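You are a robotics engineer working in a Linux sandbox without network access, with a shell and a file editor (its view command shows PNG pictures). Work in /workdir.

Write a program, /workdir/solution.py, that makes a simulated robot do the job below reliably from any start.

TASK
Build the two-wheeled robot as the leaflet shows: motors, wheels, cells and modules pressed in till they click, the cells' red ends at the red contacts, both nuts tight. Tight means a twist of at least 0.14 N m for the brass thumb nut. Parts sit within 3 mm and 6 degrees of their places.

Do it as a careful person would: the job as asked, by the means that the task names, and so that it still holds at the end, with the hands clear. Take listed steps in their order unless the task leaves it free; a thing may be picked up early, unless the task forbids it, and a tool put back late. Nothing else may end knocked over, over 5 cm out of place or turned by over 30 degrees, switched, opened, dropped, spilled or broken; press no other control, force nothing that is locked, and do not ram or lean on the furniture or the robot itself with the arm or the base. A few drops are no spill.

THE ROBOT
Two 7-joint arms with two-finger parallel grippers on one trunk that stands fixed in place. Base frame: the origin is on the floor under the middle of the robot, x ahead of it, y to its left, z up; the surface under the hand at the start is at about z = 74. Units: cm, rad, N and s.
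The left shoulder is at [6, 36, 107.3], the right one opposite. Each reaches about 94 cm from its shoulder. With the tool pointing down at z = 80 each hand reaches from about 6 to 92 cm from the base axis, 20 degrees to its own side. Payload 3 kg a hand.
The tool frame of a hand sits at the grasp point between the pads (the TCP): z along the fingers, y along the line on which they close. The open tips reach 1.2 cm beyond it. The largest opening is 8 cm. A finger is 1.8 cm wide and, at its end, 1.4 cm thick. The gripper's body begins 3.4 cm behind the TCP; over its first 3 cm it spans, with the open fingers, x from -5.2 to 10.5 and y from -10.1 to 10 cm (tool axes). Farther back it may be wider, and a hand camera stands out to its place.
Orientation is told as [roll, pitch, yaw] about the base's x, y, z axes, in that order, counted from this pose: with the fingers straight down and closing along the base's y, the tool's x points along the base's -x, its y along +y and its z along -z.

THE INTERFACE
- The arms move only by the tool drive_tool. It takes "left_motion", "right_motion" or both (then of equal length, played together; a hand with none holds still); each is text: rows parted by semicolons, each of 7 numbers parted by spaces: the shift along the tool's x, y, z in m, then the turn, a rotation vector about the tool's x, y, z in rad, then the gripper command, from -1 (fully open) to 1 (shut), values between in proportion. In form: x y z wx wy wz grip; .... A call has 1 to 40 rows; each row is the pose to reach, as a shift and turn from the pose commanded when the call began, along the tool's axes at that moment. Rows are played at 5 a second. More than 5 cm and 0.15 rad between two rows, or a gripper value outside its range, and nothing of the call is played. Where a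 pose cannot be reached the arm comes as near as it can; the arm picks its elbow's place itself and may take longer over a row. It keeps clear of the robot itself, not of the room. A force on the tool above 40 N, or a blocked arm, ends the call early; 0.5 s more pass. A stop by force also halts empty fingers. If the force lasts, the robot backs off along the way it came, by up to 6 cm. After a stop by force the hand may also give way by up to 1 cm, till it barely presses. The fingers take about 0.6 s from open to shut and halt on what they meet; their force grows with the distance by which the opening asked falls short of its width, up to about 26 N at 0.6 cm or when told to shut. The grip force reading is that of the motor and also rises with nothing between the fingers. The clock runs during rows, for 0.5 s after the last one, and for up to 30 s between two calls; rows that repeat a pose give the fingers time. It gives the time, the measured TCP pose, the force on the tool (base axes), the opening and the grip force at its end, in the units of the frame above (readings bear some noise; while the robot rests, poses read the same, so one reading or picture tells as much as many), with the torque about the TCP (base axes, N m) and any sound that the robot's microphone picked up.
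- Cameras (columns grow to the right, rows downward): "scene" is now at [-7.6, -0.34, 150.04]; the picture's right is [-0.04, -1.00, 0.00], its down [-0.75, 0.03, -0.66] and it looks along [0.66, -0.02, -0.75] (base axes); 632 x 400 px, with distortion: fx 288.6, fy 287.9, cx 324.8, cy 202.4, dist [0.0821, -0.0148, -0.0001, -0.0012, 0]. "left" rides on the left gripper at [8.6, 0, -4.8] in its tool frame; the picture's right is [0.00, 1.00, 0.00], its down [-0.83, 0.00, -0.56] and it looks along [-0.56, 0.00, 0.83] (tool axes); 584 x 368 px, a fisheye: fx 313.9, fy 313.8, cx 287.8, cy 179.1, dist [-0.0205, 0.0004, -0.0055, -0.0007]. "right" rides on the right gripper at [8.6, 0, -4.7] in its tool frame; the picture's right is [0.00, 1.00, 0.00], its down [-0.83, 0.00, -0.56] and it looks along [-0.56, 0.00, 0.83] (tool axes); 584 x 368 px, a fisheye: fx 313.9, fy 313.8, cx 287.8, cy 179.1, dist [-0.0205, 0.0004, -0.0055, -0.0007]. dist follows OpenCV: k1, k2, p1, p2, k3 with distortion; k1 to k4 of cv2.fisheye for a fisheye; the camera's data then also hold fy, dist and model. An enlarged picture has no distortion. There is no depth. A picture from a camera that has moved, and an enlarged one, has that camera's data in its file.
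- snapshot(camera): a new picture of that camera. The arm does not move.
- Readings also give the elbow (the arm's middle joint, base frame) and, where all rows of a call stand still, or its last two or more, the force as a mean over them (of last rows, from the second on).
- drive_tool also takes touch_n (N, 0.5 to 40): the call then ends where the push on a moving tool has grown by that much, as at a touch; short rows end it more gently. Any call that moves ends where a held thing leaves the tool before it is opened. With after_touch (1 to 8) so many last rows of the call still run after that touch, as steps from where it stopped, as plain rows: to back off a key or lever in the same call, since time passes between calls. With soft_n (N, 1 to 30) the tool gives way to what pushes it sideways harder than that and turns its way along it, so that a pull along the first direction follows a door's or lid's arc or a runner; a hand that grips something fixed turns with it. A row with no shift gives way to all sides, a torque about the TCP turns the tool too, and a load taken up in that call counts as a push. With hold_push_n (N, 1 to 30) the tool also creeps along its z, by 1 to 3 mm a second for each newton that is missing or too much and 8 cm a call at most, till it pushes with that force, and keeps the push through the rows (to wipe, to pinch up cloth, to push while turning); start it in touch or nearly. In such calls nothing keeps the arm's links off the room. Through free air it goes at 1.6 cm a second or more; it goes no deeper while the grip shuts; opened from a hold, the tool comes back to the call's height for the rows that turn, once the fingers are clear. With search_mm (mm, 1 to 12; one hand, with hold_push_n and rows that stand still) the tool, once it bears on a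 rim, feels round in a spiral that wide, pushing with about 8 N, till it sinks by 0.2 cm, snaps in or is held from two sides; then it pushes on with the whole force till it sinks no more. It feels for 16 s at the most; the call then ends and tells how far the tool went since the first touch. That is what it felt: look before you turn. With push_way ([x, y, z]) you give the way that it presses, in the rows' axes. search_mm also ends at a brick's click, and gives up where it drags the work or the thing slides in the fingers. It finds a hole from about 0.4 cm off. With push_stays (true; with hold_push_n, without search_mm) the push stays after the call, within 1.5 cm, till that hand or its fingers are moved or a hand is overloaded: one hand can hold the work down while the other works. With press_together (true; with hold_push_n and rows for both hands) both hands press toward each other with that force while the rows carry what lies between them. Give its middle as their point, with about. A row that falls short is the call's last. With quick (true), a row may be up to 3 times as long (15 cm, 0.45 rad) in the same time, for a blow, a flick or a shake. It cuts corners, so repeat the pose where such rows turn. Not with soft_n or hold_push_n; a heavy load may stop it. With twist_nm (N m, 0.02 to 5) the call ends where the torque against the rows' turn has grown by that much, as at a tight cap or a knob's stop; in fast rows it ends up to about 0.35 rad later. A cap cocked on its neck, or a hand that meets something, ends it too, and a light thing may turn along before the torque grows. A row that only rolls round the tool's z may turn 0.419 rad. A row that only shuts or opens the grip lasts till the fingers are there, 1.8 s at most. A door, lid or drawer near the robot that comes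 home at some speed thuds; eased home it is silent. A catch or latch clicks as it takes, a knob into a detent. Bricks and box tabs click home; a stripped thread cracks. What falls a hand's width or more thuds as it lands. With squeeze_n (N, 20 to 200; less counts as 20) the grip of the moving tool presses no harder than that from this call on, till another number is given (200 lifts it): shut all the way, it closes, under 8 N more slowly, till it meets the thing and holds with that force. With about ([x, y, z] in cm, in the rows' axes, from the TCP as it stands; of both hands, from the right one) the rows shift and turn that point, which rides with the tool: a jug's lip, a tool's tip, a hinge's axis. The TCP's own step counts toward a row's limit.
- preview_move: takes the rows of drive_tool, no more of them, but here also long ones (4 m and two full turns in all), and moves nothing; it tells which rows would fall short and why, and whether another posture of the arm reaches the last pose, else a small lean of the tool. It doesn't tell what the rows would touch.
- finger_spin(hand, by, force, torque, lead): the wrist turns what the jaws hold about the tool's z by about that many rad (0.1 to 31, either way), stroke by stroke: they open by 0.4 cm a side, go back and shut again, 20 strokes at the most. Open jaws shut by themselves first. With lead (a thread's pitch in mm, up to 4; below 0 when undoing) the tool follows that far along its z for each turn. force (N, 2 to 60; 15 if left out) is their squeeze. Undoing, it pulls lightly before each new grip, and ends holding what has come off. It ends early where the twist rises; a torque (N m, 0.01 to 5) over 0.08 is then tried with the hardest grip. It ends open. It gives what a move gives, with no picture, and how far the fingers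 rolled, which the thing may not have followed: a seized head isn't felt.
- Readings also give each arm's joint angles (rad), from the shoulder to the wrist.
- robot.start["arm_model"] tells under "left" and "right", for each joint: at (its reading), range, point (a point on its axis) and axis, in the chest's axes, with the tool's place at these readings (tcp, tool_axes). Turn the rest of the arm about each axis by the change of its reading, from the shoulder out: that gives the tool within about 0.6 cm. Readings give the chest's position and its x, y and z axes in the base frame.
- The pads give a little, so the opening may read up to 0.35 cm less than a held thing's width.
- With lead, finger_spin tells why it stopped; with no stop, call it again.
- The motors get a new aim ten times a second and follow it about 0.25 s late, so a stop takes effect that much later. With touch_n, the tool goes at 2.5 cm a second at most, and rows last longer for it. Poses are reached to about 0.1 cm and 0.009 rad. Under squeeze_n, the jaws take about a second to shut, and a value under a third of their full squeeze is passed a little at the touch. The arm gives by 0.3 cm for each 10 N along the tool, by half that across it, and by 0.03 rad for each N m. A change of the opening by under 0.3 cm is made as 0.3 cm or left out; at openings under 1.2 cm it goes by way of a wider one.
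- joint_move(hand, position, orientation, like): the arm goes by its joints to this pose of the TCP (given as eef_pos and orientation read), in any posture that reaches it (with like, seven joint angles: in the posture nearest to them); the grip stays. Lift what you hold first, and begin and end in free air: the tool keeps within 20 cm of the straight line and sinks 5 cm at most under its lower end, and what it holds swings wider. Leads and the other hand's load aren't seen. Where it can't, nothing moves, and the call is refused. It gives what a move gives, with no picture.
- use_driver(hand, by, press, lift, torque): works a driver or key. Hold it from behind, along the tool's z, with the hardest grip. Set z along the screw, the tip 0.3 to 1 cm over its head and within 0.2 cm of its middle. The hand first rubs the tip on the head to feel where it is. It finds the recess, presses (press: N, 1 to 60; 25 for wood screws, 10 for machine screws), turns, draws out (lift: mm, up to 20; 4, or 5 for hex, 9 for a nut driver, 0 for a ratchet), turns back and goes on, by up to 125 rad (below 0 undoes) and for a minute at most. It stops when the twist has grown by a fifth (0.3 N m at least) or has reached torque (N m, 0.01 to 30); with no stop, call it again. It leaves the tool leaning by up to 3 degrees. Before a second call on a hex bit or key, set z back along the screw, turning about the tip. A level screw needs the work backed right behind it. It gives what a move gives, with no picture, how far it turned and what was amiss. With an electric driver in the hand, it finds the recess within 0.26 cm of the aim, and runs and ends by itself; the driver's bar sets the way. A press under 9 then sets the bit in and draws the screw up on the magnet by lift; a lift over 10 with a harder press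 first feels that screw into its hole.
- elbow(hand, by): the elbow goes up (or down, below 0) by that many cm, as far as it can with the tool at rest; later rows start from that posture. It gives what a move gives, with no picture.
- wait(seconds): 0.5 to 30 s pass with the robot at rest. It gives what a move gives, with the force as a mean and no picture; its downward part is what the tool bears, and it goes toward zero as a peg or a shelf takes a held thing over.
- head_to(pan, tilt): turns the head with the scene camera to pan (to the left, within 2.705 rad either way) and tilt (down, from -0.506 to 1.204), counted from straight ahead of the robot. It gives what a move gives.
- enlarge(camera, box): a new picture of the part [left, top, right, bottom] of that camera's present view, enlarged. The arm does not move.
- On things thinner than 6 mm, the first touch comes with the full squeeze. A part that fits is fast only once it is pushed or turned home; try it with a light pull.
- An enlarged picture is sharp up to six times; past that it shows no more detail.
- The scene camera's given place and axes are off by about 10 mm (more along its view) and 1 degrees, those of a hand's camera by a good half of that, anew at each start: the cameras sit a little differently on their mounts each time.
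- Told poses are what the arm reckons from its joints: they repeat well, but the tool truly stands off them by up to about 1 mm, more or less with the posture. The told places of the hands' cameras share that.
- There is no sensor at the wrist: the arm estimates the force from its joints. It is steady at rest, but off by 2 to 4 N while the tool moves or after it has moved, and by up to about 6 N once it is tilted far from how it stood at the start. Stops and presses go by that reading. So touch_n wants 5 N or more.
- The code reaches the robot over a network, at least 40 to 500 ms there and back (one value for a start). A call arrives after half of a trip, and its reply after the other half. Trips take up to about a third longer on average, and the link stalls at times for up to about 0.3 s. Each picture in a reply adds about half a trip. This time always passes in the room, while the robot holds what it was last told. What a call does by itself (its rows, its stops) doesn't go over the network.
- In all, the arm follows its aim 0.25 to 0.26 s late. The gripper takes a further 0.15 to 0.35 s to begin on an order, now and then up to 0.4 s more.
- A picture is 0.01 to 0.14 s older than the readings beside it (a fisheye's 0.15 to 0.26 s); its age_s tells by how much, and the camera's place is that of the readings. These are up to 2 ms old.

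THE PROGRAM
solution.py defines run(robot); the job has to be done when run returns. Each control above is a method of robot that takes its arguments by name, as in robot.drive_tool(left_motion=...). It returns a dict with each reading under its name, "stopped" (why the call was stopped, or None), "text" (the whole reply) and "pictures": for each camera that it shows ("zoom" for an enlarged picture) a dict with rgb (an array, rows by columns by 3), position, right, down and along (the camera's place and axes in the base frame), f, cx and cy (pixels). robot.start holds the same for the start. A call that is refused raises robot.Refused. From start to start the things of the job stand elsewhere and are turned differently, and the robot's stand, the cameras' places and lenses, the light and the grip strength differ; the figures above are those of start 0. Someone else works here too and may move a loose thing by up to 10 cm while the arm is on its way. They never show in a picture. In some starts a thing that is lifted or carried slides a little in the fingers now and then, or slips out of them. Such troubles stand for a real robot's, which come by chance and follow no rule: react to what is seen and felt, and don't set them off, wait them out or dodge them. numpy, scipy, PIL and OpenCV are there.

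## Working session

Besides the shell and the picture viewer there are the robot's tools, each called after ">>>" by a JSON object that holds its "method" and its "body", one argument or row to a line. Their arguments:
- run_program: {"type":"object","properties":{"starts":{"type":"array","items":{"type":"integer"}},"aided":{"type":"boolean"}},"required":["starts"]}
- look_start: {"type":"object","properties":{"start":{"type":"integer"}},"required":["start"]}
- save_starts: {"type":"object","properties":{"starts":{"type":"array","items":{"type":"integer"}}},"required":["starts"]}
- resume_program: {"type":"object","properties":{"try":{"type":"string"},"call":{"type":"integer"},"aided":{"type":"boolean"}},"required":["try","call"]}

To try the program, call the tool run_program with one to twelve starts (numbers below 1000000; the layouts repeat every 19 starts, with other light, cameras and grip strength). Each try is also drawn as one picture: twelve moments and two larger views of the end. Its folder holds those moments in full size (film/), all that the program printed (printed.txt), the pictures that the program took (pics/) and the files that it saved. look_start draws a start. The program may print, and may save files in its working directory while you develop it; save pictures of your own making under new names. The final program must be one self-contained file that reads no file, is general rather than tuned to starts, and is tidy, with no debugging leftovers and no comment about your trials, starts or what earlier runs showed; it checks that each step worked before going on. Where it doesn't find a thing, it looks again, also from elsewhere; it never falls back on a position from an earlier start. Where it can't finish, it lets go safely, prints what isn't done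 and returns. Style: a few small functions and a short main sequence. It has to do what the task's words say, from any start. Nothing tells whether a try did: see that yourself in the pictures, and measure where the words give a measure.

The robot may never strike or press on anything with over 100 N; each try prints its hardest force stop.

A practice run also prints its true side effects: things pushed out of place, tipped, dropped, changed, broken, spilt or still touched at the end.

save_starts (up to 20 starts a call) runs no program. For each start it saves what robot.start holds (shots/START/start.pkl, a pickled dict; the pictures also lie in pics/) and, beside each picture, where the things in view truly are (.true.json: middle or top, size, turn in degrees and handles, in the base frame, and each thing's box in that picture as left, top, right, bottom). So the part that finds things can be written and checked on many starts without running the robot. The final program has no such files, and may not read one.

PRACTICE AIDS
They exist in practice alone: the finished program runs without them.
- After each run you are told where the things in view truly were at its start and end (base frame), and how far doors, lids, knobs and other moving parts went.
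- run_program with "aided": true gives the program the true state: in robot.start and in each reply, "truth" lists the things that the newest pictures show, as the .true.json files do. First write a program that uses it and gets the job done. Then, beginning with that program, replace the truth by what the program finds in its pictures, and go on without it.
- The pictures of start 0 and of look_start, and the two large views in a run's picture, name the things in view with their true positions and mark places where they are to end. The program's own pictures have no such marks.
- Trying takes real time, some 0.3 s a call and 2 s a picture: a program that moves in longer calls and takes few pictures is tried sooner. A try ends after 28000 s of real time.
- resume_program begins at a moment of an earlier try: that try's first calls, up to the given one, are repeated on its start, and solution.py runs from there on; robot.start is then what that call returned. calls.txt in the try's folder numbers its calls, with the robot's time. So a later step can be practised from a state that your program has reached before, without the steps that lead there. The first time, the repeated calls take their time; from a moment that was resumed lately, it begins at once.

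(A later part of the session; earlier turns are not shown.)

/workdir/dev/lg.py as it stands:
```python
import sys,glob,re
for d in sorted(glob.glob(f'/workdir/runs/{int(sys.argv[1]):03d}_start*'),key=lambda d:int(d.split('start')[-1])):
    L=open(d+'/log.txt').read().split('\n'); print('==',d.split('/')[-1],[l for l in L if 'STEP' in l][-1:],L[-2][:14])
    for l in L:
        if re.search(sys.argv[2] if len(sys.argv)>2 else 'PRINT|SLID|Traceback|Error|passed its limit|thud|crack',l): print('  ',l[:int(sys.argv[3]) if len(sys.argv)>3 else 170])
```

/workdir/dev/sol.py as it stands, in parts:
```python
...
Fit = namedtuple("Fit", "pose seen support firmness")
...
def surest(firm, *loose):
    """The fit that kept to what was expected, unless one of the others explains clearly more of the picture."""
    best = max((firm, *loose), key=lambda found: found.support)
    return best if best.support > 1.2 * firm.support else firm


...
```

>>> {"method": "run_program", "body": {
  "starts": [2,3,4,5,6,7,8,9],
  "aided": true
}}

```text
start 2: the program ran to its end; ended at 1834 s after 751 calls; force stops 0; side effects: none; picture: runs/022_start2/film.png
truly, at the start (base frame, cm): tall spacer middle [43.5, 25.3, 75.4], turned -129.0 degrees; tall spacer middle [78.9, 4.3, 75.4], turned 114.0 degrees; carrier deck middle [75.5, -25.1, 75.7], turned -95.0 degrees; yellow drive motor middle [54.3, 12.1, 75.1], turned 75.0 degrees; drive wheel middle [71.5, 14.0, 77.0], turned 90.0 degrees; blue drive motor middle [59.5, -14.4, 75.1], turned -163.0 degrees; drive wheel middle [71.5, -16.0, 77.0], turned 90.0 degrees; long battery cell middle [38.9, 12.5, 74.9], turned 116.0 degrees; long battery cell middle [68.0, 22.6, 74.9], turned 129.0 degrees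; brass thumb nut middle [63.5, 10.4, 74.8], turned 22.0 degrees; brass thumb nut middle [87.9, 25.4, 74.8], turned -64.0 degrees; buzzer module middle [79.2, -2.0, 74.9], turned 39.0 degrees; main controller module middle [44.3, -30.4, 74.6], turned 150.0 degrees; motor driver module middle [55.9, -29.5, 75.0], turned 179.0 degrees; screen module middle [53.5, -18.7, 74.6], turned -44.0 degrees; distance sensor middle [49.5, -1.2, 74.8], turned 154.0 degrees
truly, at the end (base frame, cm): tall spacer middle [61.6, -1.0, 78.5], turned 156.0 degrees; tall spacer middle [67.4, -1.1, 78.5], turned 44.0 degrees; carrier deck middle [64.4, -1.0, 80.4], turned -90.0 degrees; yellow drive motor middle [64.6, 2.4, 78.2], turned -90.0 degrees; drive wheel middle [62.5, 4.5, 78.2], turned 1.0 degrees; blue drive motor middle [64.6, -4.4, 78.2], turned -90.0 degrees; drive wheel middle [62.5, -6.6, 78.2], turned 179.0 degrees; long battery cell middle [72.8, -1.0, 78.0], turned -89.0 degrees; long battery cell middle [69.7, -1.0, 78.0], turned -90.0 degrees; brass thumb nut middle [61.6, -1.0, 80.9], turned -48.0 degrees; brass thumb nut middle [67.4, -1.0, 80.9], turned -75.0 degrees; buzzer module middle [61.1, -4.2, 81.0], turned -89.0 degrees; main controller module middle [64.5, -1.0, 80.8], turned -90.0 degrees; motor driver module middle [68.8, 1.9, 81.1], turned -90.0 degrees; screen module middle [68.8, -3.9, 80.8], turned -90.0 degrees; distance sensor middle [59.2, -1.0, 81.6], turned -90.0 degrees
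[122 269s] wheel: the left arm finds no way
[141 318s] wheel: the right arm finds no way
[209 451s] cell: it slipped out of the fingers
[219 473s] cell: the left arm finds no way
[230 501s] cell: it is not where it was
[365 770s] deck: it slipped out of the fingers
[379 798s] deck: it slipped out of the fingers
[392 830s] deck: it is not seen in the fingers

start 3: the program ran to its end; ended at 1611 s after 599 calls; force stops 0; side effects: none; picture: runs/022_start3/film.png
truly, at the start (base frame, cm): tall spacer middle [67.9, 16.1, 75.4], turned 94.0 degrees; tall spacer middle [52.9, 30.0, 75.4], turned -72.0 degrees; carrier deck middle [75.7, -31.5, 75.7], turned -85.0 degrees; yellow drive motor middle [47.1, -5.0, 75.1], turned 110.0 degrees; drive wheel middle [71.5, 9.0, 77.0], turned 90.0 degrees; blue drive motor middle [67.8, -15.3, 75.1], turned -100.0 degrees; drive wheel middle [71.5, -21.0, 77.0], turned 90.0 degrees; long battery cell middle [60.4, 8.8, 74.9], turned -177.0 degrees; long battery cell middle [73.9, 16.9, 74.9], turned -167.0 degrees; brass thumb nut middle [82.4, 9.1, 74.8], turned -71.0 degrees; brass thumb nut middle [83.4, 24.0, 74.8], turned -65.0 degrees; buzzer module middle [80.8, -8.0, 74.9], turned 65.0 degrees; main controller module middle [45.9, -32.7, 74.6], turned 118.0 degrees; motor driver module middle [53.7, -27.7, 75.0], turned -105.0 degrees; screen module middle [77.8, -13.9, 74.6], turned -172.0 degrees; distance sensor middle [60.0, -15.7, 74.8], turned 112.0 degrees
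truly, at the end (base frame, cm): tall spacer middle [67.4, -5.9, 78.5], turned -161.0 degrees; tall spacer middle [61.6, -6.0, 78.5], turned -147.0 degrees; carrier deck middle [64.3, -5.9, 80.4], turned -90.0 degrees; yellow drive motor middle [64.6, -2.6, 78.2], turned -90.0 degrees; drive wheel middle [62.5, -0.4, 78.2], turned 179.0 degrees; blue drive motor middle [64.6, -9.4, 78.2], turned -90.0 degrees; drive wheel middle [62.5, -11.5, 78.2], turned 179.0 degrees; long battery cell middle [69.7, -6.0, 78.0], turned -91.0 degrees; long battery cell middle [72.8, -6.0, 78.0], turned -90.0 degrees; brass thumb nut middle [67.4, -6.0, 80.9], turned -81.0 degrees; brass thumb nut middle [61.6, -6.0, 80.9], turned 102.0 degrees; buzzer module middle [61.0, -9.1, 81.0], turned -90.0 degrees; main controller module middle [64.4, -5.9, 80.8], turned -90.0 degrees; motor driver module middle [68.7, -2.9, 81.1], turned -90.0 degrees; screen module middle [68.7, -8.7, 80.8], turned -90.0 degrees; distance sensor middle [59.1, -5.9, 81.6], turned -90.0 degrees
[403 1155s] screen: no hand finds room to take it

start 4: the program ran to its end; ended at 1280 s after 512 calls; force stops 0; side effects: none; picture: runs/022_start4/film.png
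truly, at the start (base frame, cm): tall spacer middle [48.8, 18.6, 75.4], turned 168.0 degrees; tall spacer middle [78.2, 25.7, 75.4], turned -82.0 degrees; carrier deck middle [67.5, -24.7, 75.5], turned -96.0 degrees; yellow drive motor middle [58.7, 11.8, 75.1], turned 52.0 degrees; drive wheel middle [66.5, 14.0, 77.0], turned 90.0 degrees; blue drive motor middle [44.2, -4.4, 75.1], turned -171.0 degrees; drive wheel middle [66.5, -16.0, 77.0], turned 90.0 degrees; long battery cell middle [44.1, 28.5, 74.9], turned 3.0 degrees; long battery cell middle [54.0, 32.8, 74.9], turned 93.0 degrees; brass thumb nut middle [66.2, 20.1, 74.8], turned 56.0 degrees; brass thumb nut middle [61.4, 28.7, 74.8], turned -32.0 degrees; buzzer module middle [78.1, -8.1, 74.9], turned -2.0 degrees; main controller module middle [40.9, -13.0, 74.6], turned 81.0 degrees; motor driver module middle [49.3, -16.9, 75.0], turned 34.0 degrees; screen module middle [52.0, -22.8, 74.6], turned 42.0 degrees; distance sensor middle [36.3, -28.4, 74.8], turned 103.0 degrees
truly, at the end (base frame, cm): tall spacer middle [62.3, -1.1, 78.5], turned -87.0 degrees; tall spacer middle [56.6, -1.0, 78.5], turned 23.0 degrees; carrier deck middle [59.4, -1.1, 80.4], turned -90.0 degrees; yellow drive motor middle [59.6, 2.4, 78.2], turned -90.0 degrees; drive wheel middle [57.5, 4.5, 78.2], turned 170.0 degrees; blue drive motor middle [59.6, -4.4, 78.2], turned -90.0 degrees; drive wheel middle [57.5, -6.6, 78.2], turned 3.0 degrees; long battery cell middle [64.7, -1.0, 78.0], turned -90.0 degrees; long battery cell middle [67.8, -1.0, 78.0], turned -90.0 degrees; brass thumb nut middle [62.4, -1.0, 80.9], turned 45.0 degrees; brass thumb nut middle [56.6, -1.0, 80.9], turned -42.0 degrees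; buzzer module middle [56.1, -4.3, 81.0], turned -90.0 degrees; main controller module middle [59.5, -1.1, 80.8], turned -90.0 degrees; motor driver module middle [63.8, 1.9, 81.1], turned -90.0 degrees; screen module middle [63.8, -3.9, 80.8], turned -90.0 degrees; distance sensor middle [54.2, -1.1, 81.6], turned -90.0 degrees
[127 271s] wheel: the left arm finds no way

start 5: the program ran to its end; ended at 802 s after 375 calls; force stops 16, the hardest at 58 N; side effects: none; picture: runs/022_start5/film.png
truly, at the start (base frame, cm): tall spacer middle [78.6, -13.5, 75.4], turned 159.0 degrees; tall spacer middle [57.9, 6.9, 75.4], turned -129.0 degrees; carrier deck middle [70.6, -25.1, 75.7], turned -94.0 degrees; yellow drive motor middle [37.5, 5.3, 75.1], turned -121.0 degrees; drive wheel middle [66.5, 14.0, 77.0], turned 90.0 degrees; blue drive motor middle [56.7, -14.6, 75.1], turned 115.0 degrees; drive wheel middle [66.5, -16.0, 77.0], turned 90.0 degrees; long battery cell middle [40.9, 30.0, 74.9], turned -113.0 degrees; long battery cell middle [46.6, 5.5, 74.9], turned -59.0 degrees; brass thumb nut middle [78.5, 16.6, 74.8], turned -35.0 degrees; brass thumb nut middle [79.0, 30.5, 74.8], turned -104.0 degrees; buzzer module middle [76.1, -7.3, 74.9], turned 43.0 degrees; main controller module middle [38.3, -18.7, 74.6], turned -119.0 degrees; motor driver module middle [45.4, -29.5, 75.0], turned -96.0 degrees; screen module middle [51.4, -22.6, 74.6], turned -54.0 degrees; distance sensor middle [41.4, -4.7, 74.8], turned -60.0 degrees
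truly, at the end (base frame, cm): tall spacer middle [78.6, -13.5, 75.4], turned 159.0 degrees; tall spacer middle [58.0, 7.6, 75.4], turned -130.0 degrees; carrier deck middle [70.6, -25.1, 75.7], turned -94.0 degrees; yellow drive motor middle [59.6, 2.5, 78.2], turned -90.0 degrees; drive wheel middle [33.4, 14.1, 76.7], turned 179.0 degrees; blue drive motor middle [59.6, -4.3, 78.2], turned -90.0 degrees; drive wheel middle [57.5, -6.5, 78.2], turned 179.0 degrees; long battery cell middle [40.9, 30.0, 74.9], turned -113.0 degrees; long battery cell middle [46.6, 5.5, 74.9], turned -59.0 degrees; brass thumb nut middle [78.5, 16.6, 74.8], turned -35.0 degrees; brass thumb nut middle [79.0, 30.5, 74.8], turned -104.0 degrees; buzzer module middle [76.1, -7.3, 74.9], turned 43.0 degrees; main controller module middle [38.3, -18.7, 74.6], turned -119.0 degrees; motor driver module middle [45.4, -29.5, 75.0], turned -96.0 degrees; screen module middle [51.4, -22.6, 74.6], turned -54.0 degrees; distance sensor middle [41.4, -4.7, 74.8], turned -60.0 degrees
[129 265s] wheel: the left arm finds no way
[146 309s] wheel: the right arm finds no way
[180 375s] wheel: it could not be lined up
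[204 433s] wheel: the right arm was held up
[233 486s] wheel: it could not be lined up
[252 538s] wheel: the right arm finds no way
[297 629s] wheel: it could not be lined up
[313 670s] wheel: the left arm finds no way
[348 738s] wheel: it could not be lined up
[372 795s] wheel: the right arm was held up
[372 795s] Stopped: the wheel could not be mounted. Not done: wheel, cell, cell, spacer, spacer, deck, nut, nut, screen, driver, buzzer, sensor, controller.

start 6: the program ran to its end; ended at 1252 s after 521 calls; force stops 0; side effects: none; picture: runs/022_start6/film.png
truly, at the start (base frame, cm): tall spacer middle [76.2, 46.1, 75.4], turned -45.0 degrees; tall spacer middle [81.0, 43.6, 75.4], turned -41.0 degrees; carrier deck middle [75.3, -18.0, 75.7], turned -76.0 degrees; yellow drive motor middle [55.0, 20.1, 75.1], turned -148.0 degrees; drive wheel middle [71.5, 24.0, 77.0], turned 90.0 degrees; blue drive motor middle [49.9, 4.9, 75.1], turned -35.0 degrees; drive wheel middle [71.5, -6.0, 77.0], turned 90.0 degrees; long battery cell middle [57.7, 33.5, 75.2], turned -90.0 degrees; long battery cell middle [73.7, 30.8, 74.9], turned -135.0 degrees; brass thumb nut middle [80.8, 16.6, 74.8], turned -3.0 degrees; brass thumb nut middle [78.8, 38.8, 74.8], turned 156.0 degrees; buzzer module middle [78.7, -0.8, 74.9], turned 18.0 degrees; main controller module middle [49.5, -15.0, 74.6], turned -40.0 degrees; motor driver module middle [64.8, -28.5, 75.0], turned 65.0 degrees; screen module middle [60.8, -17.7, 74.6], turned -38.0 degrees; distance sensor middle [79.2, 4.6, 74.8], turned 29.0 degrees
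truly, at the end (base frame, cm): tall spacer middle [61.6, 9.1, 78.5], turned -122.0 degrees; tall spacer middle [67.4, 9.1, 78.5], turned -120.0 degrees; carrier deck middle [64.4, 9.0, 80.4], turned -90.0 degrees; yellow drive motor middle [64.6, 12.4, 78.2], turned -90.0 degrees; drive wheel middle [62.5, 14.6, 78.2], turned 1.0 degrees; blue drive motor middle [64.6, 5.6, 78.2], turned -90.0 degrees; drive wheel middle [62.5, 3.5, 78.2], turned 176.0 degrees; long battery cell middle [72.8, 9.0, 78.0], turned -90.0 degrees; long battery cell middle [69.7, 9.0, 78.0], turned -90.0 degrees; brass thumb nut middle [67.4, 9.0, 80.9], turned 161.0 degrees; brass thumb nut middle [61.6, 9.0, 80.9], turned 144.0 degrees; buzzer module middle [61.1, 5.8, 81.0], turned -90.0 degrees; main controller module middle [64.5, 9.0, 80.8], turned -90.0 degrees; motor driver module middle [68.8, 12.0, 81.1], turned -90.0 degrees; screen module middle [68.8, 6.2, 80.8], turned -90.0 degrees; distance sensor middle [59.2, 9.0, 81.6], turned -91.0 degrees

start 7: the program ran to its end; ended at 467 s after 245 calls; force stops 0; side effects: none; picture: runs/022_start7/film.png
truly, at the start (base frame, cm): tall spacer middle [75.2, 5.6, 75.4], turned 24.0 degrees; tall spacer middle [79.1, 5.1, 75.4], turned -58.0 degrees; carrier deck middle [70.2, -26.1, 75.7], turned -106.0 degrees; yellow drive motor middle [44.5, 3.2, 75.1], turned 108.0 degrees; drive wheel middle [66.5, 14.0, 77.0], turned 90.0 degrees; blue drive motor middle [54.6, -10.5, 75.1], turned -23.0 degrees; drive wheel middle [66.5, -16.0, 77.0], turned 90.0 degrees; long battery cell middle [52.7, 23.5, 75.2], turned -90.0 degrees; long battery cell middle [69.9, 31.8, 74.9], turned -149.0 degrees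; brass thumb nut middle [72.2, 17.8, 74.8], turned 26.0 degrees; brass thumb nut middle [84.7, 26.7, 74.8], turned 85.0 degrees; buzzer module middle [68.3, -10.3, 74.9], turned 52.0 degrees; main controller module middle [51.6, -20.0, 74.6], turned -68.0 degrees; motor driver module middle [58.8, -29.2, 75.0], turned -14.0 degrees; screen module middle [49.3, -12.2, 74.6], turned -109.0 degrees; distance sensor middle [53.4, -31.0, 74.8], turned -172.0 degrees
truly, at the end (base frame, cm): tall spacer middle [75.2, 5.6, 75.4], turned 24.0 degrees; tall spacer middle [79.1, 5.1, 75.4], turned -58.0 degrees; carrier deck middle [70.2, -26.1, 75.7], turned -106.0 degrees; yellow drive motor middle [40.0, -0.1, 75.1], turned -179.0 degrees; drive wheel middle [66.5, 14.0, 77.0], turned 90.0 degrees; blue drive motor middle [54.6, -10.5, 75.1], turned -23.0 degrees; drive wheel middle [66.5, -16.0, 77.0], turned 90.0 degrees; long battery cell middle [52.7, 23.5, 75.2], turned -90.0 degrees; long battery cell middle [69.9, 31.8, 74.9], turned -149.0 degrees; brass thumb nut middle [72.2, 17.8, 74.8], turned 26.0 degrees; brass thumb nut middle [84.7, 26.7, 74.8], turned 85.0 degrees; buzzer module middle [68.3, -10.3, 74.9], turned 52.0 degrees; main controller module middle [51.6, -20.0, 74.6], turned -68.0 degrees; motor driver module middle [58.8, -29.2, 75.0], turned -14.0 degrees; screen module middle [49.3, -12.2, 74.6], turned -109.0 degrees; distance sensor middle [53.4, -31.0, 74.8], turned -172.0 degrees
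[51 132s] yellow motor: it is not where it was
[242 458s] Stopped: the yellow motor could not be mounted. Not done: yellow motor, blue motor, wheel, wheel, cell, cell, spacer, spacer, deck, nut, nut, screen, driver, buzzer, sensor, controller.

start 8: the program ran to its end; ended at 1534 s after 608 calls; force stops 0; side effects: none; picture: runs/022_start8/film.png
truly, at the start (base frame, cm): tall spacer middle [83.3, 22.3, 75.4], turned 98.0 degrees; tall spacer middle [47.6, 28.3, 75.4], turned 26.0 degrees; carrier deck middle [75.5, -22.3, 75.7], turned -99.0 degrees; yellow drive motor middle [56.8, 19.6, 75.1], turned 23.0 degrees; drive wheel middle [71.5, 19.0, 77.0], turned 90.0 degrees; blue drive motor middle [61.7, -6.6, 75.1], turned -142.0 degrees; drive wheel middle [71.5, -11.0, 77.0], turned 90.0 degrees; long battery cell middle [45.5, 15.3, 74.9], turned -144.0 degrees; long battery cell middle [65.9, 13.2, 74.9], turned 172.0 degrees; brass thumb nut middle [73.6, 27.6, 74.8], turned -165.0 degrees; brass thumb nut middle [87.1, 31.4, 74.8], turned 146.0 degrees; buzzer module middle [81.5, 2.4, 74.9], turned 56.0 degrees; main controller module middle [47.0, -30.5, 74.6], turned 53.0 degrees; motor driver module middle [68.8, -31.0, 75.0], turned -123.0 degrees; screen module middle [62.1, -14.6, 74.6], turned 48.0 degrees; distance sensor middle [63.3, 18.6, 74.8], turned 143.0 degrees
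truly, at the end (base frame, cm): tall spacer middle [67.4, 3.9, 78.5], turned 23.0 degrees; tall spacer middle [61.6, 4.0, 78.5], turned -49.0 degrees; carrier deck middle [64.4, 4.0, 80.4], turned -91.0 degrees; yellow drive motor middle [64.6, 7.4, 78.2], turned -90.0 degrees; drive wheel middle [62.5, 9.5, 78.2], turned 15.0 degrees; blue drive motor middle [64.6, 0.6, 78.2], turned -90.0 degrees; drive wheel middle [62.5, -1.6, 78.2], turned 1.0 degrees; long battery cell middle [69.7, 4.0, 78.0], turned -90.0 degrees; long battery cell middle [72.8, 4.0, 78.0], turned -90.0 degrees; brass thumb nut middle [61.6, 4.0, 80.9], turned -174.0 degrees; brass thumb nut middle [67.4, 4.0, 80.9], turned 137.0 degrees; buzzer module middle [61.1, 0.8, 81.0], turned -90.0 degrees; main controller module middle [64.5, 4.0, 80.8], turned -91.0 degrees; motor driver module middle [68.8, 6.9, 81.1], turned -90.0 degrees; screen module middle [68.8, 1.1, 80.8], turned -90.0 degrees; distance sensor middle [59.2, 4.0, 81.6], turned -91.0 degrees
[155 322s] cell: the left arm finds no way
[217 444s] cell: it does not go in
[529 1360s] sensor: the left arm finds no way

start 9: the program ran to its end; ended at 2039 s after 791 calls; force stops 0; side effects: none; picture: runs/022_start9/film.png
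truly, at the start (base frame, cm): tall spacer middle [79.9, 24.5, 75.4], turned 50.0 degrees; tall spacer middle [72.9, 14.0, 75.4], turned 18.0 degrees; carrier deck middle [80.0, -31.5, 75.7], turned -90.0 degrees; yellow drive motor middle [65.1, 8.2, 75.1], turned -178.0 degrees; drive wheel middle [76.5, 9.0, 77.0], turned 90.0 degrees; blue drive motor middle [66.3, -17.5, 75.1], turned -25.0 degrees; drive wheel middle [76.5, -21.0, 77.0], turned 90.0 degrees; long battery cell middle [44.7, 7.0, 74.9], turned 109.0 degrees; long battery cell middle [67.3, 18.5, 75.2], turned -90.0 degrees; brass thumb nut middle [79.1, 2.4, 74.8], turned -145.0 degrees; brass thumb nut middle [78.2, 14.7, 74.8], turned 77.0 degrees; buzzer module middle [82.3, -15.8, 74.9], turned -119.0 degrees; main controller module middle [66.6, -28.5, 74.6], turned 67.0 degrees; motor driver module middle [75.2, -40.5, 75.0], turned -26.0 degrees; screen module middle [59.4, -28.0, 74.6], turned -14.0 degrees; distance sensor middle [52.7, -35.3, 74.8], turned 128.0 degrees
truly, at the end (base frame, cm): tall spacer middle [66.5, -6.1, 78.5], turned 155.0 degrees; tall spacer middle [72.4, -6.1, 78.5], turned -56.0 degrees; carrier deck middle [69.4, -6.0, 80.4], turned -90.0 degrees; yellow drive motor middle [69.6, -2.6, 78.2], turned -90.0 degrees; drive wheel middle [67.5, -0.5, 78.2], turned 180.0 degrees; blue drive motor middle [69.6, -9.4, 78.2], turned -90.0 degrees; drive wheel middle [67.5, -11.6, 78.2], turned 179.0 degrees; long battery cell middle [74.7, -6.0, 78.0], turned -90.0 degrees; long battery cell middle [77.8, -6.0, 78.0], turned -90.0 degrees; brass thumb nut middle [72.4, -6.0, 80.9], turned 12.0 degrees; brass thumb nut middle [66.6, -6.0, 80.9], turned 69.0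 degrees; buzzer module middle [66.1, -9.2, 81.0], turned -89.0 degrees; main controller module middle [69.5, -6.0, 80.8], turned -90.0 degrees; motor driver module middle [73.7, -3.0, 81.1], turned -90.0 degrees; screen module middle [73.8, -8.8, 80.8], turned -90.0 degrees; distance sensor middle [64.2, -6.0, 81.6], turned -90.0 degrees
[73 184s] yellow motor: it slipped out of the fingers
[171 388s] wheel: the left arm finds no way
[187 427s] wheel: the right arm finds no way
[226 515s] cell: it slipped out of the fingers
[240 555s] cell: the right arm finds no way
[291 674s] cell: it slipped out of the fingers
[315 736s] cell: it slipped out of the fingers
[330 765s] cell: the right arm was held up
[362 840s] cell: the right arm finds no way
[380 884s] cell: the right arm finds no way
[413 955s] cell: it slipped out of the fingers
[440 1020s] cell: it slipped out of the fingers
[686 1813s] driver: it slipped out of the fingers
```

```bash
cd /workdir
python dev/lg.py 22 'PRINT|SLID|Traceback|Error|thud|crack|twist \[' 150
```

```text
== 022_start2 ['[722 1777s] STEP 15 controller at call 722'] [747 1823s]   
   [122 269s] PRINT wheel: the left arm finds no way
   [141 318s] PRINT wheel: the right arm finds no way
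   [193 417s]      meas cell [-0.01  0.01  0.72 -0.23 -3.7  -0.16] seen 0.59 sup 529 work [-0.    0.01  0.05 -0.02] SLID
   [209 451s] PRINT cell: it slipped out of the fingers
   [219 473s] PRINT cell: the left arm finds no way
   [230 501s] PRINT cell: it is not where it was
   [301 644s]      meas cell [ 0.02 -0.04  0.73 -0.42  1.63  0.77] seen 0.57 sup 427 work [ 0.01 -0.05  0.01 -0.01] SLID
   [365 770s] PRINT deck: it slipped out of the fingers
   [379 798s] PRINT deck: it slipped out of the fingers
   [392 830s]      meas deck [-0.38 -0.17  0.15 -4.04 16.65  0.72] seen 0.14 sup 348 work [-0.  0. -0.  0.] SLID
   [392 830s] PRINT deck: it is not seen in the fingers
   [524 1252s] twist [False, True, True] -0.016749314208590493
   [585 1506s] twist [True, True, True] -0.02789125668700379
== 022_start3 ['[574 1548s] STEP 15 controller at call 574'] [595 1599s]   
   [177 397s]      meas cell [ 0.09 -0.04  0.66  0.55 -4.41 -0.4 ] seen 0.56 sup 458 work [ 0.04 -0.03 -0.02 -0.03] SLID
   [212 471s]      meas cell [-0.28 -0.06  0.38 -0.03 -0.44 -0.47] seen 0.51 sup 288 work [0. 0. 0. 0.] SLID
   [214 476s]      meas cell [-0.02 -0.05  0.75  0.21  0.01 -0.1 ] seen 0.69 sup 514 work [-0.04 -0.05 -0.02 -0.02] SLID
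   [338 888s] twist [True, True, True] -0.025205338214415757
   [400 1151s] twist [True, True, True] 0.07560848533027517
   [403 1155s] PRINT screen: no hand finds room to take it
== 022_start4 ['[488 1229s] STEP 15 controller at call 488'] [509 1272s]   
   [127 271s] PRINT wheel: the left arm finds no way
   [182 374s]      meas cell [0.05 0.   0.63 0.   1.51 0.08] seen 0.61 sup 560 work [ 0.02  0.   -0.06  0.  ] SLID
   [215 435s]      meas cell [-0.07  0.02  0.64 -0.01 -5.34  0.08] seen 0.59 sup 539 work [-0.06  0.03 -0.06 -0.06] SLID
   [334 791s] twist [True, True, True] -0.0394896667489848
   [380 1021s] twist [True, True, True] 0.10421234979181826
== 022_start5 ['[122 248s] STEP 3 wheel at call 122'] [374 798s]    
   [129 265s] PRINT wheel: the left arm finds no way
   [146 309s] PRINT wheel: the right arm finds no way
   [171 361s]      meas wheel [-0.11  0.02  0.05  3.39  0.03 -0.12] seen 0.63 sup 727 work [ 0.09  0.21  0.03 -0.09] SLID
   [177 370s]      meas wheel [ 0.08  0.05  0.36  0.07  0.   -0.01] seen 0.60 sup 638 work [-0.06  0.22 -0.31 -0.15] SLID
   [180 375s] PRINT wheel: it could not be lined up
   [204 433s] PRINT wheel: the right arm was held up
   [224 470s]      meas wheel [-0.07 -0.08 -0.04  3.59 -0.11 -0.03] seen 0.67 sup 784 work [ 0.06 -0.04 -0.05  0.09] SLID
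   [233 486s] PRINT wheel: it could not be lined up
   [252 538s] PRINT wheel: the right arm finds no way
   [297 629s] PRINT wheel: it could not be lined up
   [313 670s] PRINT wheel: the left arm finds no way
   [339 723s]      meas wheel [ 0.01  0.05  0.22 12.98 -0.11  0.12] seen 0.65 sup 807 work [ 0.09  0.03  0.08 -0.  ] SLID
   [348 738s] PRINT wheel: it could not be lined up
   [372 795s] PRINT wheel: the right arm was held up
   [372 795s] PRINT Stopped: the wheel could not be mounted. Not done: wheel, cell, cell, spacer, spacer, deck, nut, nut, screen, driver, buzzer, sensor,
== 022_start6 ['[495 1204s] STEP 15 controller at call 495'] [518 1245s]   
   [162 308s]      meas cell [ 0.1  -0.02  0.65  0.1  -2.52  0.03] seen 0.54 sup 445 work [ 0.04 -0.01 -0.04 -0.07] SLID
   [208 385s]      meas cell [ 0.   -0.    0.69  0.21  1.67  0.43] seen 0.59 sup 351 work [-0.01  0.01  0.   -0.05] SLID
   [239 439s]      meas spacer [ 0.08 -0.4  -0.33 -3.97 -1.21 -0.06] seen 0.51 sup 244 work [-0.05  0.02 -0.08  0.06] SLID
   [327 736s] twist [True, True, True] 0.013742425808375563
   [372 951s] twist [True, True, True] -0.07938076733169261
== 022_start7 ['[48 120s] STEP 0 yellow motor at call 48'] [242 458s] PRI
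   [51 132s] PRINT yellow motor: it is not where it was
   [242 458s] PRINT Stopped: the yellow motor could not be mounted. Not done: yellow motor, blue motor, wheel, wheel, cell, cell, spacer, spacer, deck, n
== 022_start8 ['[588 1486s] STEP 15 controller at call 588'] [605 1526s]   
   [155 322s] PRINT cell: the left arm finds no way
   [185 380s]      meas cell [ 0.01 -0.01  0.68 -0.02  0.13  0.27] seen 0.59 sup 543 work [ 0.01 -0.02  0.    0.01] SLID
   [217 444s] PRINT cell: it does not go in
   [247 504s]      meas cell [ 0.06 -0.03  0.72 -0.02 -1.58  0.1 ] seen 0.65 sup 458 work [ 0.04 -0.04  0.03 -0.01] SLID
   [364 873s] twist [True, True, True] -0.04130449707305292
   [423 1123s] twist [True, True, True] -0.002713592439282736
   [529 1360s] PRINT sensor: the left arm finds no way
== 022_start9 ['[769 1989s] STEP 15 controller at call 769'] [788 2031s]   
   [73 184s] PRINT yellow motor: it slipped out of the fingers
   [171 388s] PRINT wheel: the left arm finds no way
   [187 427s] PRINT wheel: the right arm finds no way
   [206 473s]      meas wheel [-0.06  0.03 -0.96 -1.34  0.13  0.  ] seen 0.66 sup 481 work [ 0.05  0.04  0.05 -0.01] SLID
   [226 515s] PRINT cell: it slipped out of the fingers
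   [240 555s] PRINT cell: the right arm finds no way
   [273 629s]      meas cell [ 0.03 -0.04  0.74 -0.16  1.03 -0.26] seen 0.54 sup 510 work [ 0.07 -0.05  0.04 -0.03] SLID
   [291 674s] PRINT cell: it slipped out of the fingers
   [315 736s] PRINT cell: it slipped out of the fingers
   [330 765s] PRINT cell: the right arm was held up
   [362 840s] PRINT cell: the right arm finds no way
   [380 884s] PRINT cell: the right arm finds no way
   [413 955s] PRINT cell: it slipped out of the fingers
   [440 1020s]       {} pos [61.36, -2.73, 85.47] F [0.1, -1.0, 0.7] w 2.3 | stopped in row 10 (right hand): the held thing left the tool; the commanded 
   [440 1020s] PRINT cell: it slipped out of the fingers
   [470 1075s]      meas cell [-0.05  0.08  0.64 -0.04 -4.55  0.32] seen 0.59 sup 553 work [-0.04  0.05 -0.04  0.23] SLID
   [588 1455s] twist [True, True, True] -0.03508743178602952
   [650 1739s] twist [True, True, True] -0.036564115365941896
   [686 1813s] PRINT driver: it slipped out of the fingers
```

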